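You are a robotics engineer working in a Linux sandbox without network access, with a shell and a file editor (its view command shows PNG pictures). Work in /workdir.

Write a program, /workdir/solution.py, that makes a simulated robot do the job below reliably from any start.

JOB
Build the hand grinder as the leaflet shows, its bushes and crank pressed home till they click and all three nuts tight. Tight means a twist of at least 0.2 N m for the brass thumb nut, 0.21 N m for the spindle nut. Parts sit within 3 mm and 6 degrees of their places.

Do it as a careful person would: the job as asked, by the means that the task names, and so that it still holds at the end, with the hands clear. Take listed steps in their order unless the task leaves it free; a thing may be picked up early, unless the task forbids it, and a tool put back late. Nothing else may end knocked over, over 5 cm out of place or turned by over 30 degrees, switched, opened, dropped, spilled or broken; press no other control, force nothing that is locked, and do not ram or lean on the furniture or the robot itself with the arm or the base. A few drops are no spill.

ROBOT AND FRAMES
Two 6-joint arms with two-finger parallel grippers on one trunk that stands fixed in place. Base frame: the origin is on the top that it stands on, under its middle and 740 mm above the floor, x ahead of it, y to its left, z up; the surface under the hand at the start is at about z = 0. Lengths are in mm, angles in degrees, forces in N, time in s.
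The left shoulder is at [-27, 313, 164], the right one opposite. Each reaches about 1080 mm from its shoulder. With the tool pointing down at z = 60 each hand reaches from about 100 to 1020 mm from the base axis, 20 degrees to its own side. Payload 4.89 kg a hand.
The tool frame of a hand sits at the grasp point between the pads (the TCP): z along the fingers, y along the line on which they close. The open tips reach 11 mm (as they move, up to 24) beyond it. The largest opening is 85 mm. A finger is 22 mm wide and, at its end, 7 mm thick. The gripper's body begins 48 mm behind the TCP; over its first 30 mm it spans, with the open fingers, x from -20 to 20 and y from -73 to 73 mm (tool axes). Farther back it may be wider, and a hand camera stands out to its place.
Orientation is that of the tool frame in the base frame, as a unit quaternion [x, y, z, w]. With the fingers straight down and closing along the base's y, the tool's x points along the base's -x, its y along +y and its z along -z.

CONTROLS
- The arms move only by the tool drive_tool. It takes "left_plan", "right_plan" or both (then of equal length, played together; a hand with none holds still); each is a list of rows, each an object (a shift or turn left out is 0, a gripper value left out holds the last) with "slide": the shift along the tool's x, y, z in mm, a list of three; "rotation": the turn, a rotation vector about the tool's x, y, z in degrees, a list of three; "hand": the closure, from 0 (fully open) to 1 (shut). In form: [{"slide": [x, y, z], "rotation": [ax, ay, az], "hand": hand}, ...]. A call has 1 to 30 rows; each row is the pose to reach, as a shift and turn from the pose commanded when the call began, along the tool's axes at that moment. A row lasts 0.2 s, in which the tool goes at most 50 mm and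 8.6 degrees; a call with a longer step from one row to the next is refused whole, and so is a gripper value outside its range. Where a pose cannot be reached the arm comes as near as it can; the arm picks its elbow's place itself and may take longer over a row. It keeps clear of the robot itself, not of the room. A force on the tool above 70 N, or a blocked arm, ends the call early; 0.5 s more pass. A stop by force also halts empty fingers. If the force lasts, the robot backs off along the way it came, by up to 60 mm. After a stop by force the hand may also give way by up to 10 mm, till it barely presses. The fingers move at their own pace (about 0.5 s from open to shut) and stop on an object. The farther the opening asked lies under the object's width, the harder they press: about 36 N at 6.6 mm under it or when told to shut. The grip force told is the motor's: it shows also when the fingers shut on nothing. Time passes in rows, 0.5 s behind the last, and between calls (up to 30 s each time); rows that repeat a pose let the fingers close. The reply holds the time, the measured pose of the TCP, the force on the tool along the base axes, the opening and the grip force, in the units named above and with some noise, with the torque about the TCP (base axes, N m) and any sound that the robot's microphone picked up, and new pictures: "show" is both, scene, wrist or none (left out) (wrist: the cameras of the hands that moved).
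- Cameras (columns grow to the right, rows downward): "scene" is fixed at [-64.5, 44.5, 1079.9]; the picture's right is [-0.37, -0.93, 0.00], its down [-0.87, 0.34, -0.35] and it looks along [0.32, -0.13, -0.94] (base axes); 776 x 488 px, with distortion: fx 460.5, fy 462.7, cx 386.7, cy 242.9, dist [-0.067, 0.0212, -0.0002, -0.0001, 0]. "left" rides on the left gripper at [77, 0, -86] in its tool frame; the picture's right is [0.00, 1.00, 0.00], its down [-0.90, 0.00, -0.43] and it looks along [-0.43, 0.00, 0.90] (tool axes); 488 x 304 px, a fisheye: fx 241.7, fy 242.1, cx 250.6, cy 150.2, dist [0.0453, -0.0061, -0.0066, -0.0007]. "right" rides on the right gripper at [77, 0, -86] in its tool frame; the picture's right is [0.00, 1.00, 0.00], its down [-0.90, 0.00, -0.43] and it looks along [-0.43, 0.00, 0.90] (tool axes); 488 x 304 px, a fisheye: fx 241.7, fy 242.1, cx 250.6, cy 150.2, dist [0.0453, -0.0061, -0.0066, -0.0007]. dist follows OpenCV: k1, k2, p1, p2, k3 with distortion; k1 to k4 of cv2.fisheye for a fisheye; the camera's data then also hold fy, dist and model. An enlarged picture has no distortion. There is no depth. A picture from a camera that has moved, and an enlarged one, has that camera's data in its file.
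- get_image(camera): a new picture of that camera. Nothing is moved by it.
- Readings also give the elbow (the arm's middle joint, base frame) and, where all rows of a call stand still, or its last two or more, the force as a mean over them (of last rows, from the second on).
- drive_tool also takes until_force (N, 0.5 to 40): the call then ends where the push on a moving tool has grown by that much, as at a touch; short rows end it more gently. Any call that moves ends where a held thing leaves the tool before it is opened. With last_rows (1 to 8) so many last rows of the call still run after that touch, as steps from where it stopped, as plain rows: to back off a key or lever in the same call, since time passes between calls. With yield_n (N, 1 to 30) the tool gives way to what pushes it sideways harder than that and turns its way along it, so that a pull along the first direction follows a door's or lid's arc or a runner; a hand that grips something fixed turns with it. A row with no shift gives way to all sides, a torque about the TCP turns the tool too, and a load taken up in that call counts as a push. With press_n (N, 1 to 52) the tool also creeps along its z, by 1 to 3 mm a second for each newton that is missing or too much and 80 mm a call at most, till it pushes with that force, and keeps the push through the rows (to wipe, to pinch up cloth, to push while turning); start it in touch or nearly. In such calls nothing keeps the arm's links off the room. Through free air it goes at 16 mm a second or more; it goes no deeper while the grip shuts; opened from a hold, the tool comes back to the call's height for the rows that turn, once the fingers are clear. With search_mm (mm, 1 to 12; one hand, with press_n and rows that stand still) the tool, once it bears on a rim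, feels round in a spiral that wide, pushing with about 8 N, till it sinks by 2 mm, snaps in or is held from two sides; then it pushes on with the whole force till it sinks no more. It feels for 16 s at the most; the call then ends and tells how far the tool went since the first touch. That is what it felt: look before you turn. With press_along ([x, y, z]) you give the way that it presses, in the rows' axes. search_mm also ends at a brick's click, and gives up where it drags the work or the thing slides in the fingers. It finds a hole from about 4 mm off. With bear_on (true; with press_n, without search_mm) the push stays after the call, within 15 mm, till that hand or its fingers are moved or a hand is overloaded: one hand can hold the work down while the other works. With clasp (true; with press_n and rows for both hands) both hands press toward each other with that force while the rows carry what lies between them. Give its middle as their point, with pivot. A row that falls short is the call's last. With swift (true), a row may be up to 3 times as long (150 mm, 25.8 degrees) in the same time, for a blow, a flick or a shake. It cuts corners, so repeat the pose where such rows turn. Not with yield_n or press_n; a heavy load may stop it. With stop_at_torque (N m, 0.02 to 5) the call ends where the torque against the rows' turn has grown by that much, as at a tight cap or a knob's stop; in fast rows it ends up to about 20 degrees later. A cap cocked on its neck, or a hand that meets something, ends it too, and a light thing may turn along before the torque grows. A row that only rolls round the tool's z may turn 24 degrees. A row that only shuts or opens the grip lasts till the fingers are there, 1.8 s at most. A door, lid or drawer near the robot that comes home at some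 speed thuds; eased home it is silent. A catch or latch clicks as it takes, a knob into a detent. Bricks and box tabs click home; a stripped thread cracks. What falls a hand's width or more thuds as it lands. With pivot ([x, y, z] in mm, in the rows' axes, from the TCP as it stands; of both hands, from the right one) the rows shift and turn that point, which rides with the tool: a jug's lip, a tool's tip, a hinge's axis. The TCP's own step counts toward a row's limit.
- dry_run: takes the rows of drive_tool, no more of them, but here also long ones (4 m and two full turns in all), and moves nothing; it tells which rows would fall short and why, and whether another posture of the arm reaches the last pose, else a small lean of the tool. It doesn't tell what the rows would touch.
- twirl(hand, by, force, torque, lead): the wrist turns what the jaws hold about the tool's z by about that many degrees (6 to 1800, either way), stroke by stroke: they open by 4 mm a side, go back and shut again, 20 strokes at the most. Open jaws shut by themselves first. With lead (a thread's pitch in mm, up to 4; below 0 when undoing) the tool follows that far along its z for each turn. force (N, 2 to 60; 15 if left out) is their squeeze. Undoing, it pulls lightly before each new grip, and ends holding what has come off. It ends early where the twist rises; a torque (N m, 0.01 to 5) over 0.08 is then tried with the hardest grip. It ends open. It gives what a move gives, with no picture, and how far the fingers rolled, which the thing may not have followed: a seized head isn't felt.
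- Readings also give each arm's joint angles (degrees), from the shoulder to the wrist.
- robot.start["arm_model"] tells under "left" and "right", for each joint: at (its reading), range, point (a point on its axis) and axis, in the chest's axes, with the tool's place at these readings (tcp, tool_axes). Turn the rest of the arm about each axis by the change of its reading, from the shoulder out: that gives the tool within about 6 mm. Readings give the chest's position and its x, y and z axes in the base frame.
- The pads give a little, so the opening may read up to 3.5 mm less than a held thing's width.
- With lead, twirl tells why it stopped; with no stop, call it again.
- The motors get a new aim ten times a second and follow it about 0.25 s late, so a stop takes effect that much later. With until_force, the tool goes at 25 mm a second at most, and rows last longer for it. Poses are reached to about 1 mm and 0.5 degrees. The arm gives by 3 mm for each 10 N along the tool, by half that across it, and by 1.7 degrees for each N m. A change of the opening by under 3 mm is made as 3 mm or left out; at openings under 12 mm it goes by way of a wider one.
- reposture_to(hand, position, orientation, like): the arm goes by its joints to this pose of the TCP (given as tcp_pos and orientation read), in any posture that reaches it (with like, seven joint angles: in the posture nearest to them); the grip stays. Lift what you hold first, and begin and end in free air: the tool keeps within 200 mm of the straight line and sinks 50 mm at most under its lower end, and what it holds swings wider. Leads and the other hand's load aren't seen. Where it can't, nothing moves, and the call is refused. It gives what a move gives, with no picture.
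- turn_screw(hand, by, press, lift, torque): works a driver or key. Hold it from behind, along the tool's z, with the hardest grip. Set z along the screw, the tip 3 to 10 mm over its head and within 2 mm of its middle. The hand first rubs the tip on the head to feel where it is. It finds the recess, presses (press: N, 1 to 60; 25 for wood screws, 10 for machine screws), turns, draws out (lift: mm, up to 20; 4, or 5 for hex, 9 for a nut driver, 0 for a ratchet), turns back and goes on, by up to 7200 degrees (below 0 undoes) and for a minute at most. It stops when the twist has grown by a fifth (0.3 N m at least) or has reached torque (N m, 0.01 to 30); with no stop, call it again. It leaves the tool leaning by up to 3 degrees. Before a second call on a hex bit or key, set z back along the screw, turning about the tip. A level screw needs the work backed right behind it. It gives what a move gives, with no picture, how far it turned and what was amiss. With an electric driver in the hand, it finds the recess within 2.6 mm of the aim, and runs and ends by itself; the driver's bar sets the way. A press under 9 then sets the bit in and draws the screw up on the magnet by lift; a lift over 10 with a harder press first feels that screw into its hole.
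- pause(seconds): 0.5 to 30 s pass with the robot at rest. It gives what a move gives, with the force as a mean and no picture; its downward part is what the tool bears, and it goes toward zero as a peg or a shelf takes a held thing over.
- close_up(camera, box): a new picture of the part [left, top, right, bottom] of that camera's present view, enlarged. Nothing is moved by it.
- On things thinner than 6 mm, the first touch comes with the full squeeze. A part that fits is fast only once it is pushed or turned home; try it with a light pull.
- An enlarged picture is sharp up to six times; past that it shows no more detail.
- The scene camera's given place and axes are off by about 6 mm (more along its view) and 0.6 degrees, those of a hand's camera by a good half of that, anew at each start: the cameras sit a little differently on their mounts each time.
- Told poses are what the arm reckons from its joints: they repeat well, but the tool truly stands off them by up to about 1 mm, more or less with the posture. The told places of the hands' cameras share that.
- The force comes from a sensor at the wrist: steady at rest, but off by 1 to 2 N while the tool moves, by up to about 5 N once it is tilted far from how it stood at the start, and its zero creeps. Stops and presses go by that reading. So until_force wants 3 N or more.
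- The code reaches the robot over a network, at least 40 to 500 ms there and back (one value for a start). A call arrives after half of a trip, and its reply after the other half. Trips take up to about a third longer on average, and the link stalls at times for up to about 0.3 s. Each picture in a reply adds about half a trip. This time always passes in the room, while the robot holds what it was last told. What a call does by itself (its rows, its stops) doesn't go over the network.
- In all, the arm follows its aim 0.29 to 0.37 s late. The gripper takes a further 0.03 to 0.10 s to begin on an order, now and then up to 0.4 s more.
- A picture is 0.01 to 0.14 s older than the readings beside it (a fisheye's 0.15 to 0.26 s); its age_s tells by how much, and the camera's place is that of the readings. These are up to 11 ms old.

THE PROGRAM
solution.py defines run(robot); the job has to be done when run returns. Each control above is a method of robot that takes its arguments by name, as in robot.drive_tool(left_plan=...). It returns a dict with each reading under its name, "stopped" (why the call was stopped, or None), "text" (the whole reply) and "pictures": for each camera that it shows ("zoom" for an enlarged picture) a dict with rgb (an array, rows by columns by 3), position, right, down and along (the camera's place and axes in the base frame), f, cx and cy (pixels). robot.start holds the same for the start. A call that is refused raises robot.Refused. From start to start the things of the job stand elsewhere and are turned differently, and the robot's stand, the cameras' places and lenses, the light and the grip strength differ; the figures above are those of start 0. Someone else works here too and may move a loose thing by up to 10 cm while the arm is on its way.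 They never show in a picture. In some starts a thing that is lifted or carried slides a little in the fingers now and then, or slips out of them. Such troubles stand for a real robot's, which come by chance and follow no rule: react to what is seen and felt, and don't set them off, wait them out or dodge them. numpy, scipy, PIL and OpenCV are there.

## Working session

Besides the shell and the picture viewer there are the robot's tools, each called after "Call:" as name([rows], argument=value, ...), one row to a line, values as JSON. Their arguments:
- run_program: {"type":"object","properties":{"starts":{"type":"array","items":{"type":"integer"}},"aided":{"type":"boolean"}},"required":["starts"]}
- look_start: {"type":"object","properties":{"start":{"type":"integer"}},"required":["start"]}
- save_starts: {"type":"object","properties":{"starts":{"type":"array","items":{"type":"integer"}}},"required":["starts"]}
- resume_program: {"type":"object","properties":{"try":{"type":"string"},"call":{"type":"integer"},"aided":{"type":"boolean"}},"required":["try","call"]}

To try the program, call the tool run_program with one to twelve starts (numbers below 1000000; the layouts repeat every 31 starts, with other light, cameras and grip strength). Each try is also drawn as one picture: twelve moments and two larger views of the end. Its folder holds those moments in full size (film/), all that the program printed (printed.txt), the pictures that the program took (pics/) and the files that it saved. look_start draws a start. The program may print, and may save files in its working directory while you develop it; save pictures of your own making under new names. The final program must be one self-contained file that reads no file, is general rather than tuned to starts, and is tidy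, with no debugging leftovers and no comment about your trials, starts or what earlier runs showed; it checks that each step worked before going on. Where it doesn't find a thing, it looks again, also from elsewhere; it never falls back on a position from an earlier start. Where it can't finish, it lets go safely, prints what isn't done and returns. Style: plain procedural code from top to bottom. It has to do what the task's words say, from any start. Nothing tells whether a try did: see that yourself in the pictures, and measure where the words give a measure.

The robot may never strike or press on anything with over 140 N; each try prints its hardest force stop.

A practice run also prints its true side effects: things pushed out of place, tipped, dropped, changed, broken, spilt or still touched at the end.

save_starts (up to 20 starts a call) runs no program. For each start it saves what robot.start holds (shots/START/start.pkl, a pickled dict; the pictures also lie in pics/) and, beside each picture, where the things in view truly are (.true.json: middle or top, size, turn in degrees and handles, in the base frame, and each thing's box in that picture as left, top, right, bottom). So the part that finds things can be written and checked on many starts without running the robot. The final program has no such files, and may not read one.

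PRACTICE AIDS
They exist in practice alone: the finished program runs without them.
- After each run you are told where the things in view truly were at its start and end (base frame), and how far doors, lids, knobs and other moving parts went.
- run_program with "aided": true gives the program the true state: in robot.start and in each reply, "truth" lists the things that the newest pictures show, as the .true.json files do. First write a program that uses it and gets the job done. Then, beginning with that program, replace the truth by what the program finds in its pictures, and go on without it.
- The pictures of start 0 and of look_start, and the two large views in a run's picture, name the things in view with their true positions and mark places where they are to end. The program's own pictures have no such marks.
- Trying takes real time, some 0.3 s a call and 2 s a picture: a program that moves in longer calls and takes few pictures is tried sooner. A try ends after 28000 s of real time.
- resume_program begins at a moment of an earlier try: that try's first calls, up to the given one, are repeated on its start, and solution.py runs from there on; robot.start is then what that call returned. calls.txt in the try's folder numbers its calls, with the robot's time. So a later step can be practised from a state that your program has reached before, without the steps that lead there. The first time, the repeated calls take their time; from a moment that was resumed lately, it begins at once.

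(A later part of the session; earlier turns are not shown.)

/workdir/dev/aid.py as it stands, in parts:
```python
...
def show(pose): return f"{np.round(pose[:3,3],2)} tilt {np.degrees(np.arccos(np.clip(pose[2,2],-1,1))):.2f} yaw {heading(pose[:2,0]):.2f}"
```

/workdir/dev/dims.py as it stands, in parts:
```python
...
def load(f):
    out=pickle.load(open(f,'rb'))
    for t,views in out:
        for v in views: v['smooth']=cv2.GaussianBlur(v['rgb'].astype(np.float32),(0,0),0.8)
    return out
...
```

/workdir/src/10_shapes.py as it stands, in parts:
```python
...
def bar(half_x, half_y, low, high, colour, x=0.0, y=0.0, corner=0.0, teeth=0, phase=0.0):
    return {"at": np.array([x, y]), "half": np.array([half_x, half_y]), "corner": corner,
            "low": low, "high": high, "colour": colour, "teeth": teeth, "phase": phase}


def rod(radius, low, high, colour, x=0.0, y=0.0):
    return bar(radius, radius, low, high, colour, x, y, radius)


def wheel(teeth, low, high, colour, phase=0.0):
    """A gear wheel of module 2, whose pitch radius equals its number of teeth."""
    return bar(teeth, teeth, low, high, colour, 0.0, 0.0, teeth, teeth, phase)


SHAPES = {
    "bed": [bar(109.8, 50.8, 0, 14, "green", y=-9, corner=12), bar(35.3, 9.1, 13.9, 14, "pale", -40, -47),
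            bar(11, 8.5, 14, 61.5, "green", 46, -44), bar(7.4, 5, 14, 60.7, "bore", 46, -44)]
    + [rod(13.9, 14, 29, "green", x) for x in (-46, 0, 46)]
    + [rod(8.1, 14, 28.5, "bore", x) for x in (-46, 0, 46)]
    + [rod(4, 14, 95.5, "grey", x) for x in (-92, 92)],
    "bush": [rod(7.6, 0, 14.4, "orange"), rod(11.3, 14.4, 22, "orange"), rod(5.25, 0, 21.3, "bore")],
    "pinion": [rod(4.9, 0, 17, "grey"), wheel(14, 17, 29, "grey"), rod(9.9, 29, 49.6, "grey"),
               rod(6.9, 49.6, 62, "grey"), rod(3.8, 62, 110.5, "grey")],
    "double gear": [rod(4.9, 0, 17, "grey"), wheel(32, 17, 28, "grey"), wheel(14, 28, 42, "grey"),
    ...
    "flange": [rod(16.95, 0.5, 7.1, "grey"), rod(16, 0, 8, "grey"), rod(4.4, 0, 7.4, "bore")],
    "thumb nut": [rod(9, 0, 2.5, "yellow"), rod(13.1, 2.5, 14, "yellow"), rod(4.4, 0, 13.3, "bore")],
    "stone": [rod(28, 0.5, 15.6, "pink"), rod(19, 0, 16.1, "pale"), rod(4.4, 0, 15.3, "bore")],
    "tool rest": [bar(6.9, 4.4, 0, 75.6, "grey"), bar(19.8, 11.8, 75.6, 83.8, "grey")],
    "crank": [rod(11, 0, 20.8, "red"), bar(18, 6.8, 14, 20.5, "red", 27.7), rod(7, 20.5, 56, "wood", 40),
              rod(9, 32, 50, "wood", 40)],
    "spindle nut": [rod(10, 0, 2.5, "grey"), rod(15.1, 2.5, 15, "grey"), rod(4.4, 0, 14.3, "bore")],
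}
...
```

```bash
cd /workdir; cat src/40_move.py
```

```text
# ------------------------------------------------------------------ keeping clear
# A thing is a dict with a name, a shape and a pose. A load is a thing and its pose in the tool frame.

ARMS = {}
THINGS = []
MAST = {"name": "mast", "pose": np.eye(4),
        "shape": [rod(46, 0, 60, "grey", -5), bar(100, 28, 60, 120, "grey", -50), bar(70, 34, 120, 900, "grey", -85)]}
AMPLE = 30.0


class Trouble(Exception):
    """A step can't be done."""


@lru_cache(maxsize=None)
def hand_skin(gap):
    return np.vstack([skin(hand_shape(gap)[2:], 5), skin(hand_shape(gap)[:2] + WRIST_SHAPE, 11)])


@lru_cache(maxsize=None)
def part_skin(name):
    return skin(SHAPES[name], 5)


def bulk(thing):
    """The middle and the radius of a ball round a thing."""
    if "ball" not in thing:
        low = np.min([np.r_[p["at"] - p["half"], p["low"]] for p in thing["shape"]], axis=0)
        high = np.max([np.r_[p["at"] + p["half"], p["high"]] for p in thing["shape"]], axis=0)
        thing["ball"] = (low + high) / 2, size(high - low) / 2
    return apply(thing["pose"], thing["ball"][0]), thing["ball"][1]


def room_at(points, radii, things):
    """The least distance between balls and things, up to AMPLE."""
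    least, radii = AMPLE, np.broadcast_to(radii, len(points))
    low, high = points.min(0) - radii.max() - AMPLE, points.max(0) + radii.max() + AMPLE
    for thing in things:
        middle, radius = bulk(thing)
        if size(np.clip(middle, low, high) - middle) < radius:
            near = ((points - middle) ** 2).sum(1) < (radius + radii + least) ** 2
            if near.any():
                local = apply(inverse(thing["pose"]), points[near])
                least = min(least, (distance(thing["shape"], local) - radii[near]).min())
    return least


def standing(*but):
    """The things that no hand holds, without these."""
    left_out = list(but) + [arm["load"][0] for arm in ARMS.values() if arm["load"]]
    return [thing for thing in THINGS if not any(thing is other for other in left_out)]


def hand_points(tool, gap, load=None):
    points = hand_skin(round(gap))
    return apply(tool, np.vstack([points, apply(load[1], part_skin(load[0]["name"]))]) if load else points)


def arm_balls(hand, tool):
    """An arm with its hand as balls."""
    round_hand = np.c_[apply(tool, [(0, 0, -10), (0, 0, -90), (60, 0, -100), (0, 0, -150)]), [60, 75, 45, 45]]
    return np.vstack([links(hand, posture(hand, tool)), round_hand])


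def arm_room(hand, tool, other=None):
    """How far an arm keeps from its limits, itself, the other arm and the things; below 0 it can't go there."""
    stance = posture(hand, tool)
    lift, bend, tip, stretch = joints(stance)
    spare = min(160 - abs(stance[0]), 90 + lift, 105 - lift, 157.5 - bend, tip + 60, 265 - tip,
                65 - abs(stance[4]), 168 - abs(stance[5]))
    least = min(stance[1] - 110, 2 * (808 - stretch), 3 * spare)
    if least < 0:
        return least
    balls, points = links(hand, stance), apply(tool, hand_skin(60)[::12])
    mine = np.vstack([balls, np.c_[points, np.zeros(len(points))]])
    others = arm_balls(OTHER[hand], ARMS[OTHER[hand]]["aim"] if other is None else other)
    return min(least, (cdist(points, balls[:23, :3]) - balls[:23, 3]).min() - 12,
               (cdist(mine[:, :3], others[:, :3]) - others[:, 3] - mine[:, 3:]).min() - 20,
               room_at(mine[4:, :3], mine[4:, 3], [MAST]), (balls[10:, 2] - balls[10:, 3]).min() - 15,
               room_at(balls[4:, :3], balls[4:, 3], standing()) - 3)


# ------------------------------------------------------------------ moving
# An arm's "aim" is the pose last commanded and its "tool" the pose last measured.


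def take_readings(reply):
    for hand, arm in ARMS.items():
        if hand + "_tcp_pos" in reply:
            turn = Rotation.from_quat(reply[hand + "_orientation"]).as_rotvec(degrees=True)
            arm.update(tool=frame(reply[hand + "_tcp_pos"], turn), gap=reply[hand + "_finger_gap"],
                       force=np.array(reply[hand + "_wrist_force"]), torque=np.array(reply[hand + "_ft_torque"]))
            if arm["load"]:
                arm["load"][0]["pose"] = arm["tool"] @ arm["load"][1]
    return reply


def rows_to(hand, poses):
    steps = [inverse(ARMS[hand]["aim"]) @ pose for pose in poses]
    return [{"slide": step[:3, 3].tolist(), "rotation": turn_of(step).tolist()} for step in steps]


def drive(robot, hand, rows, **options):
    """Plays rows and keeps track of the aim, which is drawn toward the measured pose."""
    arm = ARMS[hand]
    reply = take_readings(robot.drive_tool(**{hand + "_plan": rows}, **options))
    slide = rows[-1].get("slide", (0, 0, 0))
    aim = arm["aim"] @ frame(slide, rows[-1].get("rotation", (0, 0, 0)))
    shift, turn = arm["tool"][:3, 3] - aim[:3, 3], turn_of(arm["tool"] @ inverse(aim))
    trust = 0.2 if size(slide[:2]) > 10 else 0.0
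    arm["aim"] = frame(turn=turn * np.where(np.abs(turn) > 0.6, 1, trust)) @ aim
    arm["aim"][:3, 3] = aim[:3, 3] + shift * np.where(np.abs(shift) > 1.1, 1, trust)
    return reply


def apart(a, b):
    """The distance and the angle between two poses."""
    cosine = (np.trace(a[:3, :3].T @ b[:3, :3]) - 1) / 2
    return size(b[:3, 3] - a[:3, 3]), float(np.degrees(np.arccos(np.clip(cosine, -1, 1))))


def line(start, goal, step=40.0):
    """Poses on the straight way to a goal."""
    far, angle = apart(start, goal)
    count = max(1, int(np.ceil(max(far / step, angle / 7.5))))
    move = inverse(start) @ goal
    return [start @ frame(move[:3, 3] * k / count, turn_of(move) * k / count) for k in range(1, count + 1)]


def sweep(hand, start, goal):
    """Poses on the way that changes the arm's posture evenly."""
    first, last = posture(hand, start), posture(hand, goal)
    shares = np.linspace(0, 1, 13)
    poses = [tool_of(hand, first + (last - first) * share) for share in shares]
    rows = np.cumsum([0] + [max(np.divide(apart(a, b), (42, 7.5))) + 1e-6 for a, b in zip(poses, poses[1:])])
    shares = np.interp(np.linspace(0, rows[-1], int(rows[-1]) + 2)[1:], rows, shares)
    return [tool_of(hand, first + (last - first) * share) for share in shares]


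def route(hand, start, goal, gap, load=None):
    """The lowest clear way that rises, sweeps and sinks to the goal, or None."""
    things = standing(*(load or ())[:1])
    lows = [hand_points(tool, gap, load)[:, 2].min() for tool in (start, goal)]
    ends = [min(room_at(hand_points(tool, gap, load), 0, things), 12) - 1.5 for tool in (start, goal)]
    limits = [min(arm_room(hand, tool), 0) - 1 for tool in (start, goal)]
    for height in (45, 85, 125, 160, 220, 300, 380):
        up, over = raised(start, max(height - lows[0], 0)), raised(goal, max(height - lows[1], 0))
        for detour in (0, 120):
            stance = (posture(hand, up) + posture(hand, over)) / 2 + (0, detour, 0, 0, 0, 0)
            middle = tool_of(hand, stance)
            legs = [(line(start, up), ends[0], limits[0]),
                    (sweep(hand, up, middle) + sweep(hand, middle, over), min(ends) if height > 300 else 10, min(limits)),
                    (line(over, goal), ends[1], limits[1])]
            if all(room_at(hand_points(tool, gap, load), 0, things) >= margin and arm_room(hand, tool) >= limit
                   and hand_points(tool, gap, load)[:, 2].min() > min(*lows, 25) - 1
                   for poses, margin, limit in (legs[1], legs[0], legs[2]) for tool in poses):
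                poses = [tool for leg in legs for tool in leg[0]]
                return [b for a, b in zip([start] + poses, poses) if sum(apart(a, b)) > 0.01] or [goal]
    return None


def reachable(robot, hand, poses):
    """Asks the robot whether the arm can follow these poses."""
    poses = poses[::-1][::1 + len(poses) // 30][::-1]
    try:
        return "fall short" not in robot.dry_run(**{hand + "_plan": rows_to(hand, poses)})["text"]
    except robot.Refused:
        return True


def follow(robot, hand, poses, **options):
    """Moves through the poses and comes to rest; gives the reason if the robot stopped short."""
    while poses:
        rows = rows_to(hand, poses[:22])
        poses = poses[22:]
        stopped = drive(robot, hand, rows + rows[-1:] * (not poses), **options)["stopped"]
        if stopped or poses and apart(ARMS[hand]["aim"], poses[0])[0] > 49.5:
            return stopped or "fell short"
    return None


def go_straight(robot, hand, goal, step=40.0, **options):
    return follow(robot, hand, line(ARMS[hand]["aim"], goal, step), **options)


def travel(robot, hand, goal):
    """Goes to the goal by a clear way; tells whether the tool got there."""
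    arm = ARMS[hand]
    poses = route(hand, arm["aim"], goal, arm["gap"], arm["load"])
    if poses is None or not reachable(robot, hand, poses) or follow(robot, hand, poses):
        return False
    if 1.2 < max(apart(arm["tool"], goal)) < 25:
        go_straight(robot, hand, goal)
    return max(apart(arm["tool"], goal)) < 3


def set_gap(robot, hand, gap, rows=2):
    return drive(robot, hand, [{"hand": float(np.clip(1 - gap / 85.4, 0, 1))}] * rows)


def parking(hand, spots):
    """Resting poses for an arm while the other works at these spots, the best first."""
    columns = np.vstack([np.linspace((*spot[:2], 100), (*spot[:2], 450), 5) for spot in spots])
    columns = np.vstack([columns, (columns + foot(OTHER[hand])) / 2 + (0, 0, 350)])
    tools = [tool_of(hand, np.array([SIDE[hand] * swing, reach, 610, 0, 0, 0]))
             for swing, reach in ((-35, 280), (-10, 280), (15, 280), (45, 360), (80, 420), (115, 420))]
    if hand_points(ARMS[hand]["aim"], 85)[:, 2].min() > 150:
        tools.append(ARMS[hand]["aim"])

    def merit(tool):
        balls = arm_balls(hand, tool)
        return min((cdist(columns, balls[:, :3]) - balls[:, 3]).min(), 190) - effort(hand, tool) / 2

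    return sorted((tool for tool in tools if arm_room(hand, tool) > 0), key=merit, reverse=True) or [ARMS[hand]["aim"]]


def make_way(robot, hand, spots):
    """Gets the other arm out of the way of this hand's work at these spots."""
    other = OTHER[hand]
    for tool in parking(other, spots):
        if max(apart(tool, ARMS[other]["aim"])) < 5 or travel(robot, other, tool):
            return


# ------------------------------------------------------------------ looking


def look(robot, hand, spot=None, radius=0.0):
    """An enlarged picture of a ball round a spot, or of all before the fingers."""
    arm = ARMS[hand]
    lens, pose = arm["lens"], arm["tool"] @ arm["mount"]
    middle, half = np.array([lens["cx"], 152.0]), 152.0
    if spot is not None:
        ray = apply(inverse(pose), spot)
        off_axis = np.arctan2(size(ray[:2]), ray[2])
        middle = (lens["cx"], lens["cy"]) + lens["f"] * off_axis * ray[:2] / max(size(ray[:2]), 1e-6)
        half = np.clip(lens["f"] * np.arctan2(radius, size(ray)), 41, 152)
    middle = np.clip(middle, half, np.array(lens["rgb"].shape[1::-1]) - half)
    box = [int(round(edge)) for edge in (*(middle - half), *(middle + half))]
    picture = robot.close_up(camera=hand, box=box)["pictures"]["zoom"]
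    return {"rgb": picture["rgb"], "smooth": cv2.GaussianBlur(picture["rgb"].astype(np.float32), (0, 0), 0.8),
            "pose": pose, "f": picture["f"], "centre": np.array([picture["cx"], picture["cy"]]), "faint": 0.035,
            "hand": hand, "tool": arm["tool"], "blockers": [(hand_shape(arm["gap"]), arm["tool"])]}


def viewpoint(spot, far, yaw, slant, above=0.0):
    """The tool pose whose camera sees a spot from so far, slanted from the vertical, so many degrees above its axis."""
    tool = pointing_down((0, 0, 0), yaw, 25.5 + above - slant)
    camera = tool @ CAMERA_MOUNT
    ray = camera[:3, :3] @ (0, -np.sin(np.radians(above)), np.cos(np.radians(above)))
    return frame(np.asarray(spot) - far * ray - camera[:3, 3]) @ tool


def effort(hand, tool):
    """About how many rows it takes the arm to get to a pose."""
    change = posture(hand, tool) - posture(hand, ARMS[hand]["aim"])
    return size(change / (5, 45, 45, 8, 8, 8))


def go_to_one(robot, hand, tools):
    """Goes to the first of these poses that has room and can be reached."""
    arm = ARMS[hand]
    clear = (tool for tool in tools if arm_room(hand, tool) > 8 and hand_points(tool, arm["gap"])[:, 2].min() > 15
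             and room_at(hand_points(tool, arm["gap"], arm["load"]), 0, standing()) > 12)
    return any(travel(robot, hand, tool) for tool in islice(clear, 6))


def wake(robot):
    """Starts afresh from what the robot tells at the start."""
    THINGS.clear()
    for hand in SIDE:
        ARMS[hand] = {"mount": CAMERA_MOUNT, "lens": robot.start["pictures"][hand], "load": None}
    take_readings(robot.start)
    for arm in ARMS.values():
        arm["aim"] = arm["tool"]
```

```bash
cd /workdir; cat src/50_measure.py src/60_grasp.py
```

```text
# ------------------------------------------------------------------ measuring


def new_thing(name, pose, shape=None):
    return {"name": name, "pose": pose, "shape": [dict(prism) for prism in shape or SHAPES[name]], "built": False}


def neighbours(thing):
    """The shapes and poses of the things that may hide this one."""
    middle, radius = bulk(thing)
    return [(other["shape"], other["pose"]) for other in THINGS if other is not thing and other["name"] in SHAPES
            and size(bulk(other)[0] - middle) < radius + bulk(other)[1] + 40]


def read_teeth(views, thing, others):
    """Turns each wheel of a thing so that its teeth lie on those in the views."""
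    for prism in thing["shape"]:
        if not prism["teeth"]:
            continue
        turns = np.linspace(0, 360 / prism["teeth"], 36, endpoint=False)
        scores = np.zeros(len(turns))
        ring, along = (at_height(xy, z) for xy, z in zip(tooth_outline(prism), (prism["high"], 0)))
        for view in views:
            seen = in_sight(view, apply(thing["pose"], ring), [(thing["shape"], thing["pose"])] + others)
            for k, turn in enumerate(turns if seen.sum() > 20 else ()):
                pose = thing["pose"] @ frame((*prism["at"], 0), (0, 0, turn)) @ frame((*-prism["at"], 0))
                pixels, normals = pixels_and_normals(view, apply(pose, ring[seen]), along[seen] @ pose[:3, :3].T)
                slope = contrast(view, pixels, normals, 1).mean(1)
                scores[k] += (slope / (slope + 2 * view["faint"])).sum()
        prism["phase"] += turns[(2 * scores + np.roll(scores, 1) + np.roll(scores, -1)).argmax()]


def measure(views, thing, reach, give):
    """Puts a thing where the views show it, at most reach away; gives how well they bear it out."""
    others, shape = neighbours(thing), thing["shape"]
    if reach:
        thing["pose"] = slide_to_edges(views[0], shape, thing["pose"], np.eye(3)[:2], reach, others)
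    for _ in range(2 if any(prism["teeth"] for prism in shape) else 1):
        read_teeth(views, thing, others)
        thing["pose"] = fit(views, shape, thing["pose"], np.array(give), others=others)
    return min(support(view, shape, thing["pose"], others) for view in views)


def calibrate(robot, hand, thing):
    """Finds how the camera sits on a hand, from views of one thing from all round."""
    arm, views = ARMS[hand], []
    middle, radius = bulk(thing)
    middle = middle * (1, 1, 0.4)
    swing = posture(hand, pointing_down(middle, 0))[0]
    turns = (-135, -80, -25, 30, 85, 140)
    if posture(hand, arm["tool"])[5] * SIDE[hand] > 0:
        turns = turns[::-1]
    for turn, above in zip(turns, (22, 4, 22, 4, 22, 4)):
        tools = [viewpoint(middle, far, swing + turn + more, 25.5 + above - pitch, above)
                 for pitch in (0, 15, -15, 30) for far in (140 + radius, 220 + radius) for more in (0, -20, 20)]
        if go_to_one(robot, hand, tools):
            views.append(look(robot, hand, middle, radius))
    matches, others, shape = [], neighbours(thing), thing["shape"]
    for view in views:
        pose = slide_to_edges(view, shape, thing["pose"], np.eye(3)[:2], 14, others)
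        pose = fit([view], shape, pose, np.array([5, 5, 5, 1, 1, 3]), others=others, spreads=(5, 4, 3, 3, 2, 1.5, 1, 1))
        if support(view, shape, pose, others) > 0.3:
            points, tangents = edges(view, shape, pose, others)
            pixels, normals = pixels_and_normals(view, apply(pose, points), tangents @ pose[:3, :3].T)
            offset, trust = nearest_edges(view, pixels, normals, 1.0)
            matches.append((view, points, pixels + offset[:, None] * normals, normals * np.sqrt(trust)[:, None]))
    if len(matches) < 3:
        return False

    def misfit(x):
        pose, mount = thing["pose"] @ frame(x[6:9], x[9:]), CAMERA_MOUNT @ frame(x[:3], x[3:6])
        errors = [((project({**view, "pose": view["tool"] @ mount}, apply(pose, points)) - pixels) * normals).sum(1)
                  for view, points, pixels, normals in matches]
        return np.concatenate(errors + [x / (1, 1, 1, 0.2, 0.2, 0.2, 9, 9, 0.2, 0.1, 0.1, 9)])

    best = least_squares(misfit, np.zeros(12), loss="soft_l1")
    arm["mount"] = CAMERA_MOUNT @ frame(best.x[:3], best.x[3:6])
    thing["pose"] = thing["pose"] @ frame(best.x[6:9], best.x[9:])
    arm["cal"] = best, views, matches
    return float(np.median(np.abs(best.fun))) < 1.0

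# ------------------------------------------------------------------ taking parts
# A grip is the height of the finger tips on a part, the part's width there, and a cost.

GRIPS = {
    "bush": [(14.8, 22.8, 0)],
    "pinion": [(63, 8, 0), (31, 20, 5)],
    "double gear": [(50, 14, 0)],
    "drive gear": [(51, 14, 0)],
    "pillar": [(30, 18, 0), (18, 18, 5)],
    "bridge": [(1.2, 32, 0)],
    "flange": [(1.2, 34, 0)],
    "thumb nut": [(4, 26.6, 0)],
    "stone": [(4, 56, 0)],
    "tool rest": [(72, 40, 0)],
    "crank": [(6, 22, 0)],
    "spindle nut": [(3, 30.6, 0)],
}
GRIP_YAWS = {"bridge": (0, 180), "tool rest": (90, 270), "crank": (0, 180)}


def grip_pose(low, width, yaw, pitch):
    """The tool's pose in a part's frame, with the lowest corner of the fingers at this height."""
    slope = abs(np.sin(np.radians(pitch)))
    inside = min(11.0, 2.5 / max(slope, 1e-6))
    return (pointing_down((0, 0, low + inside * slope), yaw, pitch)
            @ frame((np.sign(pitch) * (inside - 11), 0, -tip_reach(width))))


def stance_cost(hand, tool, gap, things, other=None):
    """How bad a pose is for the hand; infinite where it has no room."""
    free = arm_room(hand, tool, other)
    if free < 0:
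        return np.inf
    points = hand_points(tool, gap)
    room = room_at(points, 0, things)
    if room < 0.3 or points[:, 2].min() < 0.5:
        return np.inf
    return 150 / (room + 2) + 150 / (free + 8) + abs(posture(hand, tool)[5]) / 40


def best_of(hand, tools, gap, things, other):
    """The cost and the number of the best of some poses."""
    return min([(stance_cost(hand, tool, gap, things, other), k) for k, tool in enumerate(tools)] + [(np.inf, 0)])


def plan_move(part, seats):
    """The best hand and grip to take a part with, and the seat to bring it to; None if there is none."""
    name, plans = part["name"], []
    spots = [part["pose"][:3, 3], seats[0][:3, 3]]
    alone = [new_thing(name, np.eye(4))]
    for hand in SIDE:
        other = parking(OTHER[hand], spots)[0]
        for pitch in (0, 12, -12, 25, -25, 38, -38, 50, -50, 62, -62):
            for low, width, cost in GRIPS[name]:
                cost += 1.5 * abs(pitch) + size(spots[0] - foot(hand)) / 60
                grips = [grip_pose(low, width, yaw, pitch) for yaw in GRIP_YAWS.get(name, range(0, 360, 15))]
                if any(cost > plan["cost"] for plan in plans) or room_at(hand_points(grips[0], width + 2), 0, alone) < 0.4:
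                    continue
                grips = [grip for grip in grips if abs((part["pose"] @ grip)[2, 1]) < 0.12]
                taking, k = best_of(hand, [part["pose"] @ grip for grip in grips], width + 12, standing(part), other)
                if taking < np.inf:
                    giving, n = best_of(hand, [seat @ grips[k] for seat in seats], width + 6, standing(part), other)
                    plans.append({"cost": cost + taking + giving, "hand": hand, "grip": grips[k], "width": width, "seat": n})
    plans = [plan for plan in plans if plan["cost"] < np.inf]
    return min(plans, key=lambda plan: plan["cost"]) if plans else None
```

```bash
cd /workdir; cat dev/lib.py dev/aid.py dev/exp1.py; cat solution.py
```

```text
import glob,sys,pickle,time,os
_src=''.join(open(f).read() for f in sorted(glob.glob('/workdir/src/*.py')))
open('/workdir/tmp/main.py','w').write(_src)
exec(compile(_src,'/workdir/tmp/main.py','exec'))
np.set_printoptions(suppress=True,linewidth=200,precision=3)
def mkview(p,pose,tool=None,gap=85):
    rgb=p['rgb']
    log=cv2.GaussianBlur(rgb.astype(np.float32),(0,0),0.8)
    return {'rgb':rgb,'smooth':log,'pose':pose,'f':p['f'],'centre':np.array([p['cx'],p['cy']]),'faint':0.035,'blockers':[(hand_shape(gap),tool)] if tool is not None else [],'tool':tool}
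def T_of(t,R):
    T=np.eye(4);T[:3,:3]=R;T[:3,3]=t;return T
def draw(view,items,scale=2,crop=None,gamma=0.7):
    im=cv2.resize((255*(view['rgb'][:,:,::-1]/255.)**gamma).astype(np.uint8),None,fx=scale,fy=scale,interpolation=cv2.INTER_CUBIC)
    allp=[]
    for shape,pose,others in items:
        pts,tan=edges(view,shape,pose,others)
        if not len(pts): continue
        px,n=pixels_and_normals(view,apply(pose,pts),tan@pose[:3,:3].T)
        off,tr=nearest_edges(view,px,n,1.2); allp.append(px)
        for q,t in zip(px,tr):
            c=((q+.5)*scale-.5)
            cv2.circle(im,(int(c[0]*16),int(c[1]*16)),12,(0,255,255) if t>.4 else (255,0,255),-1,cv2.LINE_AA,4)
    if crop and allp:
        a=np.vstack(allp); c=((a.min(0)+a.max(0))/2*scale).astype(int); w=int((a.max(0)-a.min(0)).max()*scale/2)+20
        im=cv2.copyMakeBorder(im,w,w,w,w,0)[c[1]:c[1]+2*w,c[0]:c[0]+2*w]; im=cv2.resize(im,(crop,crop),interpolation=cv2.INTER_AREA)
    return im
def tile(ims,cols,name='/workdir/tmp/a.png'):
    H=max(i.shape[0] for i in ims);W=max(i.shape[1] for i in ims)
    ims=[cv2.copyMakeBorder(i,0,H-i.shape[0],0,W-i.shape[1],0) for i in ims]
    while len(ims)%cols: ims.append(ims[0]*0)
    cv2.imwrite(name,np.vstack([np.hstack(ims[i:i+cols]) for i in range(0,len(ims),cols)]))
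"""Development helpers: truth-based things, checkpoints, tracing."""
import sys; sys.path.insert(0,'/workdir/dev')
import lib
from lib import *
NAMES={'grinder bed':'bed','bronze bush':'bush','pinion spindle':'pinion','double gear':'double gear','drive gear':'drive gear','spacer pillar':'pillar','bridge bar':'bridge','steel flange':'flange','small grindstone':'stone','tool rest':'tool rest','brass thumb nut':'thumb nut','spindle nut':'spindle nut','hand crank':'crank'}
def true_pose(t):
    n=NAMES[t['name']]; c=np.array(t['centre'],float); z=t['foot_top_z'][0]
    off={'bed':(0,9,0),'crank':(-19,0,0)}.get(n,(0,0,0))
    return frame((c[0],c[1],z),(0,0,t['yaw']))@frame(off)
def from_truth(truth):
    for t in truth:
        if t['name'] in NAMES: THINGS.append(new_thing(NAMES[t['name']],true_pose(t)))
def named(n): return [t for t in THINGS if t['name']==n]
class Trace:
    def __init__(s,robot,verbose=True): s.r=robot; s.Refused=robot.Refused; s.start=robot.start; s.n=0; s.verbose=verbose; s.truth=robot.start.get('truth'); s.last=None
    def __getattr__(s,k):
        f=getattr(s.r,k)
        def g(**kw):
            r=f(**kw); s.n+=1; s.last=r
            if r.get('truth'): s.truth=r['truth']
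            opts={a:b for a,b in kw.items() if not a.endswith('_plan')}
            extra=[l for l in r['text'].split('\n') if l and not l.startswith(('left','right','chest','t:','truth'))]
            if s.verbose and k not in('dry_run','close_up') and (opts or extra or s.verbose>1):
                h=kw.get('hand') or ('left' if 'left_plan' in kw else 'right')
                print(f"  #{s.n} {k} {opts} t={r.get('t')} p={r.get(h+'_tcp_pos')} F={r.get(h+'_wrist_force')} T={r.get(h+'_ft_torque')} gap={r.get(h+'_finger_gap')} g={r.get(h+'_grip_force')} {[e[:150] for e in extra]}")
            return r
        return g
def save(robot,name):
    print(f'== checkpoint {name} after call {robot.n}')
    pickle.dump(({h:{k:v for k,v in a.items() if k!='cal'} for h,a in ARMS.items()},THINGS,robot.n),open(f'{name}.pkl','wb'))
def restore(robot,path):
    arms,things,*n=pickle.load(open(path,'rb')); robot.n=(n or [47])[0]; ARMS.clear(); ARMS.update(arms); THINGS[:]=things; take_readings(robot.start)
    for a in ARMS.values(): a.setdefault('aim',a['tool'])
def show(pose): return f"{np.round(pose[:3,3],2)} tilt {np.degrees(np.arccos(np.clip(pose[2,2],-1,1))):.2f} yaw {heading(pose[:2,0]):.2f}"
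import sys; sys.path.insert(0,'/workdir/dev')
from aid import *
def snap(view,items,name):
    cv2.imwrite(name+'.png',draw(view,[(t['shape'],t['pose'],neighbours(t)) for t in items],1))
def pick(robot,part,seat,yaws=range(0,360,15)):
    bed=named('bed')[0]; seats=[seat@frame(turn=(0,0,y)) for y in yaws]
    t0=time.process_time(); plan=plan_move(part,[bed['pose']@s for s in seats]); name=part['name']
    hand,g,width=plan['hand'],plan['grip'],plan['width']; arm=ARMS[hand]
    print('PICK',name,hand,round(plan['cost']),show(g),round(time.process_time()-t0,2))
    make_way(robot,hand,[part['pose'][:3,3],bed['pose'][:3,3]])
    top=max(p['high'] for p in part['shape']); middle,radius=bulk(part)
    set_gap(robot,hand,width+16)
    low=hand_points(part['pose']@g,width)[:,2].min(); up=middle[2]+radius-low
    over=raised(part['pose']@g,up+25)
    A=raised(over,25)@frame((-65,0,0))
    views=[]
    for T in (A,over):
        if arm_room(hand,T)>0 and travel(robot,hand,T): views.append(look(robot,hand,middle,radius+10))
        else: print('no view')
    p0=part['pose']; s=measure(views,part,8,(4,4,2,.01,.01,4 if name in GRIP_YAWS else .01))
    print(name,'from',show(p0),'to',show(part['pose']),'support',round(s,2))
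    for i,v in enumerate(views): snap(v,[part],f'{robot.n}_{i}')
    goal=part['pose']@g
    go_straight(robot,hand,raised(goal,up+8))
    follow(robot,hand,line(arm['aim'],goal,5),until_force=8)
    set_gap(robot,hand,0,4)
    v=look(robot,hand,middle,radius+4); p0=part['pose']
    s=measure([v],part,0,(1,1,.1,.01,.01,2 if name in GRIP_YAWS else .01)); snap(v,[part],f'{robot.n}_g')
    print('gap',arm['gap'],arm['force'],'gripped',np.round((inverse(arm['tool'])@p0)[:3,3],2),np.round((inverse(arm['tool'])@part['pose'])[:3,3],2),round(s,2))
    arm['load']=(part,inverse(arm['tool'])@part['pose'])
    go_straight(robot,hand,raised(arm['aim'],30),15)
    return hand,seats[plan['seat']]
def hover(robot,hand,seat,rise):
    arm=ARMS[hand]; part,held=arm['load']; bed=named('bed')[0]
    assert travel(robot,hand,raised(bed['pose']@seat@inverse(held),rise))
    middle,radius=bulk(part)
    v=look(robot,hand,(bed['pose']@seat)[:3,3],110); p0=bed['pose']
    s=measure([v],bed,0,(2,2,1,.01,.01,1)); print('bed',show(p0),'->',show(bed['pose']),round(s,2)); snap(v,[bed,part],f'{robot.n}_b')
    v=look(robot,hand,middle,radius+4); read_teeth([v],part,neighbours(part))
    P=fit([v],part['shape'],part['pose'],np.array([1,.5,1,1,2,1]),axes=arm['tool'][:3,:3],others=neighbours(part))
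    print('held',np.round(held[:3,3],2),np.round((inverse(arm['tool'])@P)[:3,3],2),np.round(turn_of(inverse(part['pose'])@P),2),round(support(v,part['shape'],P),2)); snap(v,[part],f'{robot.n}_h')
    return bed['pose']@seat@inverse(held)
def build(part,seat):
    bed=named('bed')[0]
    for p in part['shape']:
        q=dict(p); q['at']=apply(seat,np.r_[p['at'],0])[:2]; q['low']+=seat[2,3]; q['high']+=seat[2,3]; q['phase']+=heading(seat[:2,0]); bed['shape'].append(q)
    bed.pop('ball',None); THINGS[:]=[t for t in THINGS if t is not part]
def off(hand,goal): return np.round(ARMS[hand]['tool'][:3,3]-goal[:3,3],2)
def lower(robot,hand,goal,depth,force=8,below=2):
    go_straight(robot,hand,raised(goal,depth+4))
    r=follow(robot,hand,line(ARMS[hand]['aim'],raised(goal,-below),3),until_force=force); print('lowered',off(hand,goal),np.round(ARMS[hand]['force'],1)); return off(hand,goal)[2]
def release(robot,hand,seat,up):
    arm=ARMS[hand]; part=arm['load'][0]; arm['load']=None; set_gap(robot,hand,arm['gap']+7); build(part,seat); go_straight(robot,hand,raised(arm['aim'],up),15)
def press(robot,hand,spot,f=35):
    arm=ARMS[hand]; bed=named('bed')[0]; set_gap(robot,hand,0)
    tops=[pointing_down(apply(bed['pose'],spot)+(0,0,tip_reach(0)),y) for y in range(0,360,15)]
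    top=min(tops,key=lambda T:stance_cost(hand,raised(T,4),0,standing())+effort(hand,T))
    assert travel(robot,hand,raised(top,7))
    r=drive(robot,hand,[{}]*10,press_n=f); print('pressed',off(hand,top))
    go_straight(robot,hand,raised(arm['aim'],50))
def true_of(robot,name): print([(t['centre'],t['yaw'],t['tilt'],t['foot_top_z']) for t in robot.truth if NAMES.get(t['name'])==name])
def mesh_error(robot,hand,seat,fixed_teeth,fixed_x,wheel_teeth,view=None):
    arm=ARMS[hand]; part,held=arm['load']; bed=named('bed')[0]
    A=[p for p in bed['shape'] if p['teeth']==fixed_teeth and abs(p['at'][0]-fixed_x)<1][0]
    B=[p for p in part['shape'] if p['teeth']==wheel_teeth][0]
    th=heading(seat[:2,3]-A['at'])
    fa=(th-A['phase'])*A['teeth']/360; fb=(th+180-B['phase']-heading(seat[:2,0]))*B['teeth']/360
    return wrap(fa+fb-.5,1)*360/B['teeth']
import sys; sys.path.insert(0,'/workdir/dev')
from exp1 import *
def run(robot):
    robot=Trace(robot,0); restore(robot,'/workdir/runs/011_start3/cal.pkl')
    named('leaflet')[0]['pose']=frame((650,44,0))
    THINGS.append(new_thing('spindle nut',frame((164,-92,0)))); THINGS.append(new_thing('crank',frame((456,-398,22),(0,0,-93))))
    out=[]
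    for name,k,hand in (('drive gear',0,'left'),('pinion',0,'left'),('bush',2,'left'),('double gear',0,'right'),('spindle nut',0,'right'),('thumb nut',1,'right'),('flange',0,'right'),('stone',0,'right'),('pillar',1,'right'),('crank',0,'right'),('tool rest',0,'right'),('bridge',0,'right')):
        t=named(name)[k]; middle,radius=bulk(t); make_way(robot,hand,[middle]); views=[]
        sw=posture(hand,pointing_down(middle,0))[0]
        turns=[(-140,25),(-100,50),(-60,3),(-20,40),(20,20),(60,55),(100,10),(140,40)]
        if posture(hand,ARMS[hand]['tool'])[5]*SIDE[hand]>0: turns=turns[::-1]
        for turn,sl in turns:
            tools=[viewpoint(middle,far,sw+turn+m,sl,ab) for far in (135+radius,175+radius,230+radius) for m in (0,15,-15) for ab in (sl-25.5 if sl<36 else 5,8)]
            if go_to_one(robot,hand,tools):
                v=look(robot,hand,middle,radius+6); v.pop('smooth'); views.append(v)
        out.append((t,views)); print(name,len(views))
    pickle.dump(out,open('parts.pkl','wb'))
```

```bash
cd /workdir; ls runs; ls runs/017_start3 | head -20; ls tmp; ls shots/3 shots/3/pics; cat shots/3/pics/*scene.true.json | head -c 3500
```

```text
002_start1
004_start7
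005_start3
006_start4
007_start3
008_start4
008_start6
009_start6
010_start0
010_start2
011_start3
012_start3
013_start3
014_start3
015_start3
016_start3
017_start3
calls.txt
film
film.png
parts.pkl
pics
printed.txt
solution.py
a.png
cal7.pkl
cal7b.pkl
lay.py
main.py
probe.py
probe2.py
shots/3:
pics
start.pkl

shots/3/pics:
000_left.json
000_left.png
000_left.true.json
000_right.json
000_right.png
000_right.true.json
000_scene.json
000_scene.png
000_scene.true.json
{"time_s": 0.0, "things": [{"name": "grinder bed", "centre": [287.0, -31.0, 49.0], "size": [220.0, 102.0, 97.0], "yaw": 70.0, "tilt": 0, "foot_top_z": [0.0, 97.0], "box": [357, 218, 447, 334]}, {"name": "drive gear", "centre": [353.0, 362.0, 46.0], "size": [67.0, 67.0, 92.0], "yaw": 75.0, "tilt": 0, "foot_top_z": [0.0, 92.0], "box": [276, 105, 309, 137]}, {"name": "double gear", "centre": [90.0, 204.0, 34.0], "size": [67.0, 67.0, 68.0], "yaw": 27.0, "tilt": 0, "foot_top_z": [0.0, 68.0], "box": [228, 240, 263, 275]}, {"name": "pinion spindle", "centre": [208.0, 165.0, 56.0], "size": [31.0, 31.0, 111.0], "yaw": 167.0, "tilt": 0, "foot_top_z": [0.0, 111.0], "box": [296, 213, 312, 240]}, {"name": "spacer pillar", "centre": [465.0, -233.0, 50.0], "size": [18.0, 18.0, 56.0], "yaw": -93.0, "tilt": 0, "foot_top_z": [22.0, 78.0], "box": [535, 270, 551, 287]}, {"name": "spacer pillar", "centre": [462.0, -288.0, 50.0], "size": [18.0, 18.0, 56.0], "yaw": -93.0, "tilt": 0, "foot_top_z": [22.0, 78.0], "box": [554, 292, 573, 308]}, {"name": "bridge bar", "centre": [456.0, -70.0, 5.0], "size": [214.0, 32.0, 10.0], "yaw": -86.0, "tilt": 0, "foot_top_z": [0.0, 10.0], "box": [428, 193, 521, 272]}, {"name": "steel flange", "centre": [348.0, -210.0, 4.0], "size": [34.0, 34.0, 8.0], "yaw": 46.0, "tilt": 0, "foot_top_z": [0.0, 8.0],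 "box": [479, 309, 497, 327]}, {"name": "small grindstone", "centre": [340.0, -385.0, 8.0], "size": [56.0, 56.0, 16.0], "yaw": -3.0, "tilt": 0, "foot_top_z": [0.0, 16.0], "box": [539, 370, 571, 403]}, {"name": "steel flange", "centre": [247.0, -313.0, 4.0], "size": [34.0, 34.0, 8.0], "yaw": 72.0, "tilt": 0, "foot_top_z": [0.0, 8.0], "box": [483, 385, 502, 405]}, {"name": "tool rest", "centre": [420.0, -518.0, 42.0], "size": [40.0, 24.0, 84.0], "yaw": -168.0, "tilt": 0, "foot_top_z": [0.0, 84.0], "box": [631, 390, 665, 416]}, {"name": "bronze bush", "centre": [547.0, 224.0, 11.0], "size": [23.0, 23.0, 22.0], "yaw": -51.0, "tilt": 0, "foot_top_z": [0.0, 22.0], "box": [398, 106, 408, 118]}, {"name": "bronze bush", "centre": [187.0, 294.0, 11.0], "size": [23.0, 23.0, 22.0], "yaw": 169.0, "tilt": 0, "foot_top_z": [0.0, 22.0], "box": [249, 190, 260, 204]}, {"name": "bronze bush", "centre": [134.0, 46.0, 11.0], "size": [23.0, 23.0, 22.0], "yaw": 98.0, "tilt": 0, "foot_top_z": [0.0, 22.0], "box": [310, 292, 322, 305]}, {"name": "brass thumb nut", "centre": [92.0, -31.0, 7.0], "size": [27.0, 27.0, 14.0], "yaw": -119.0, "tilt": 0, "foot_top_z": [0.0, 14.0], "box": [320, 337, 335, 352]}, {"name": "brass thumb nut", "centre": [275.0, -238.0, 7.0], "size": [27.0, 27.0, 14.0], "yaw": 67.0, "tilt": 0, "foot_top_z": [0.0, 14.0], "box": [466, 347, 481, 362]}]}
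```

View /workdir/start0/pics/000_scene.png

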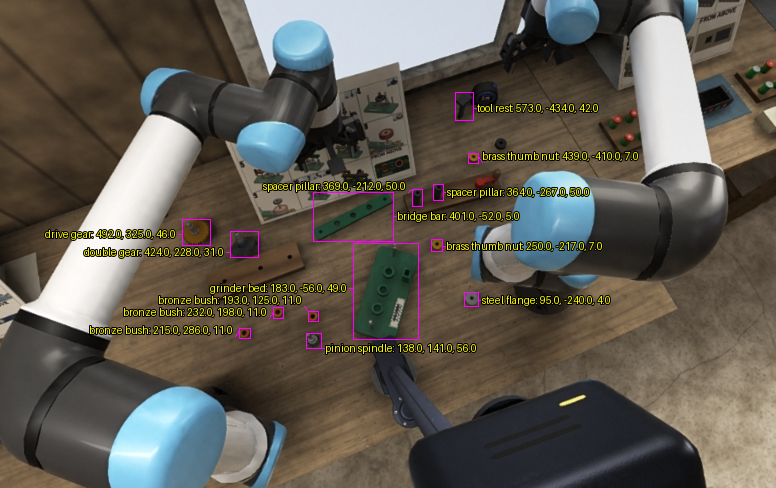

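```bash
cd /workdir; python3 - <<'E'
import re
s=open('src/10_shapes.py').read()
s=s.replace('''    "pinion": [rod(4.9, 0, 17, "grey"), wheel(14, 17, 29, "grey"), rod(9.9, 29, 49.6, "grey"),
               rod(6.9, 49.6, 62, "grey"), rod(3.8, 62, 110.5, "grey")],''','''    "pinion": [rod(4.9, 0, 17, "grey"), wheel(14, 17, 29.5, "grey"), rod(9.9, 29.5, 49.6, "grey"),
               rod(7, 49.6, 62, "grey"), rod(3.9, 62, 110, "grey"), rod(3.2, 110, 111, "grey")],''')
s=s.replace('''[rod(9, 0, 2.5, "yellow"), rod(13.1, 2.5, 14, "yellow")''','''[rod(9, 0, 3.4, "yellow"), rod(13.2, 3.4, 14, "yellow")''')
s=s.replace('''[rod(10, 0, 2.5, "grey"), rod(15.1, 2.5, 15, "grey")''','''[rod(10, 0, 3.4, "grey"), rod(15.2, 3.4, 15, "grey")''')
s=s.replace('bar(18, 6.8, 14, 20.5, "red", 27.7)','bar(18, 6.8, 14.7, 20.5, "red", 27.7)')
s=s.replace('bar(6.9, 4.4, 0, 75.6, "grey"), bar(19.8, 11.8, 75.6, 83.8, "grey")','bar(6.9, 4.4, 0, 75.2, "grey"), bar(19.8, 11.8, 75.2, 83.8, "grey")')
open('src/10_shapes.py','w').write(s)
E
cat runs/016_start3/solution.py; cut -c1-260 runs/016_start3/printed.txt | tail -40; cat runs/014_start3/solution.py; python3 - <<'E'
import sys; sys.path.insert(0,'/workdir/dev')
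from aid import *
a,th=pickle.load(open('/workdir/runs/011_start3/cal.pkl','rb'))[:2]
for t in th: print(t['name'],show(t['pose']), t['shape'] if t['name'] not in SHAPES else '')
E
```

```text
import sys; sys.path.insert(0,'/workdir/dev')
from exp1 import *
def run(robot):
    robot=Trace(robot,1); restore(robot,'/workdir/runs/015_start3/pinion.pkl'); bed=named('bed')[0]
    hand,seat=pick(robot,named('double gear')[0],frame((0,0,20))); arm=ARMS[hand]; part=arm['load'][0]
    goal=hover(robot,hand,seat,27)
    v=look(robot,hand,apply(bed['pose'],(35,0,52)),35); read_teeth([v],bed,neighbours(bed)); snap(v,[bed,part],'mesh0')
    e=mesh_error(robot,hand,seat,14,46,32); print('mesh error',e)
    seat=seat@frame(turn=(0,0,e+5.6)); print(mesh_error(robot,hand,seat,14,46,32))
    goal=bed['pose']@seat@inverse(arm['load'][1])
    lower(robot,hand,goal,17,5,4)
    v=look(robot,hand,apply(bed['pose'],(35,0,52)),35); snap(v,[bed,part],'mesh1')
    save(robot,'tooth')
    r=drive(robot,hand,[{'rotation':[0,0,a]} for a in np.linspace(1,12,12)],press_n=3); print(off(hand,goal))
    v=look(robot,hand,apply(bed['pose'],(35,0,52)),35); snap(v,[bed,part],'mesh2')
    r=drive(robot,hand,[{'rotation':[0,0,a]} for a in (8,-8,8,-8,8,-8,0,0)],press_n=3); print(off(hand,goal))
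    v=look(robot,hand,apply(bed['pose'],(35,0,52)),35); snap(v,[bed,part],'mesh3')
    true_of(robot,'pinion');true_of(robot,'double gear')
PICK double gear right 30 [-0.   -0.   74.49] tilt 180.00 yaw -135.00 0.86
no view
double gear from [ 90. 204.   0.] tilt 0.00 yaw 27.00 to [ 89.86 203.69   2.15] tilt 0.00 yaw 27.00 support 0.74
  #163 drive_tool {'until_force': 8} t=212.4 p=[89.6, 203.6, 76.9] F=[-0.2, 0.4, -0.1] T=[-0.07, -0.03, 0.03] gap=30.0 g=0.1 []
gap 14.1 [0.2 0.1 0. ] gripped [ 0.01 -0.46 74.85] [-0.33 -0.43 74.84] 0.68
bed [279.37 -28.5   -0.37] tilt 0.13 yaw 69.47 -> [278.99 -28.    -0.44] tilt 0.13 yaw 69.28 0.83
held [-0.33 -0.43 74.84] [-0.49 -0.34 74.73] [ 0.3  -0.18 -0.18] 0.69
mesh error -3.125000000000009
-5.599999999999996
  #173 drive_tool {'until_force': 5} t=222.8 p=[278.6, -29.2, 102.7] F=[-0.1, -1.0, -2.9] T=[-0.06, 0.02, 0.02] gap=14.1 g=37.2 ["stopped in row 7 (right hand): the force on the tool changed by as much as was asked; the commanded pose now lies on the row's lin
lowered [ 0.14 -0.68  8.3 ] [-0.1 -1.  -2.9]
== checkpoint tooth after call 174
  #175 drive_tool {'press_n': 3} t=225.9 p=[278.6, -29.2, 97.1] F=[-0.1, 0.3, 0.1] T=[-0.02, -0.03, 0.02] gap=14.1 g=36.8 []
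[ 0.14 -0.68  2.7 ]
  #177 drive_tool {'press_n': 3} t=228.3 p=[278.5, -29.1, 97.1] F=[-0.2, 1.1, -0.3] T=[-0.05, -0.01, 0.02] gap=14.1 g=36.9 []
[ 0.04 -0.58  2.7 ]
[([352.0, 38.0, 23.0], 108.0, 105, [-12.0, 59.0])]
[([279.0, -28.0, 54.0], 15.0, 0, [20.0, 88.0])]
import sys; sys.path.insert(0,'/workdir/dev')
from exp1 import *
def run(robot):
    robot=Trace(robot,0); wake(robot)
    hand='left'; arm=ARMS[hand]; aim=arm['tool'].copy()
    def go(poses,tag='',**kw):
        nonlocal aim
        rows=[{'slide':(inverse(aim)@p)[:3,3].tolist(),'rotation':turn_of(inverse(aim)@p).tolist()} for p in poses]
        d=poses[-1][:3,3]-aim[:3,3]
        r=drive(robot,hand,rows,**kw); aim=poses[-1]
        ahead,aside=arm_axes(hand,posture(hand,aim)[0]); A=np.array([ahead,aside,UP])
        print(tag,'move',np.round(A@d,1),'err',np.round(A@(arm['tool'][:3,3]-aim[:3,3]),2),np.round(A@turn_of(arm['tool']@inverse(aim)),2),r[hand+'_joint angles'])
    T=pointing_down((330,150,200),-30)
    go(line(aim,T))
    ahead,aside=arm_axes(hand,posture(hand,aim)[0])
    for i in range(2): go([aim]*3,'hold')
    for ax,name in((UP,'up'),(ahead,'ahead'),(aside,'aside')):
        for d in (10,10,.5,.5,-.3,-.3,-.3,-.3,-.3,-.3,-.3,-.3,-10,-10): go([frame(ax*d)@aim]*2,name)
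    for i in range(8): go([raised(aim,-3)]*2,'down')
    for i in range(6): go(line(aim,raised(aim,-8),2),'slow',until_force=10)
    for d in (5,5,-.3,-.3,-.3,-.3,-5): go([aim@frame(turn=(0,0,d))]*2,'roll')
bed [278.62 -28.28   0.07] tilt 0.14 yaw 69.32 
drive gear [353. 362.   0.] tilt 0.00 yaw 75.00 
double gear [ 90. 204.   0.] tilt 0.00 yaw 27.00 
pinion [208. 165.   0.] tilt 0.00 yaw 167.00 
pillar [ 465. -233.   22.] tilt 0.00 yaw -93.00 
pillar [ 462. -288.   22.] tilt 0.00 yaw -93.00 
bridge [456. -70.   0.] tilt 0.00 yaw -86.00 
flange [ 348. -210.    0.] tilt 0.00 yaw 46.00 
stone [ 340. -385.    0.] tilt 0.00 yaw -3.00 
flange [ 247. -313.    0.] tilt 0.00 yaw 72.00 
tool rest [ 420. -518.    0.] tilt 0.00 yaw -168.00 
bush [547. 224.   0.] tilt 0.00 yaw -51.00 
bush [187. 294.   0.] tilt 0.00 yaw 169.00 
bush [134.  46.   0.] tilt 0.00 yaw 98.00 
thumb nut [ 92. -31.   0.] tilt 0.00 yaw -119.00 
thumb nut [ 275. -238.    0.] tilt 0.00 yaw 67.00 
leaflet [633.  44.   0.] tilt 0.00 yaw 0.00 [{'at': array([0., 0.]), 'half': array([100, 215]), 'corner': 0.0, 'low': 0, 'high': 265, 'colour': 'pale', 'teeth': 0, 'phase': 0.0}]
```

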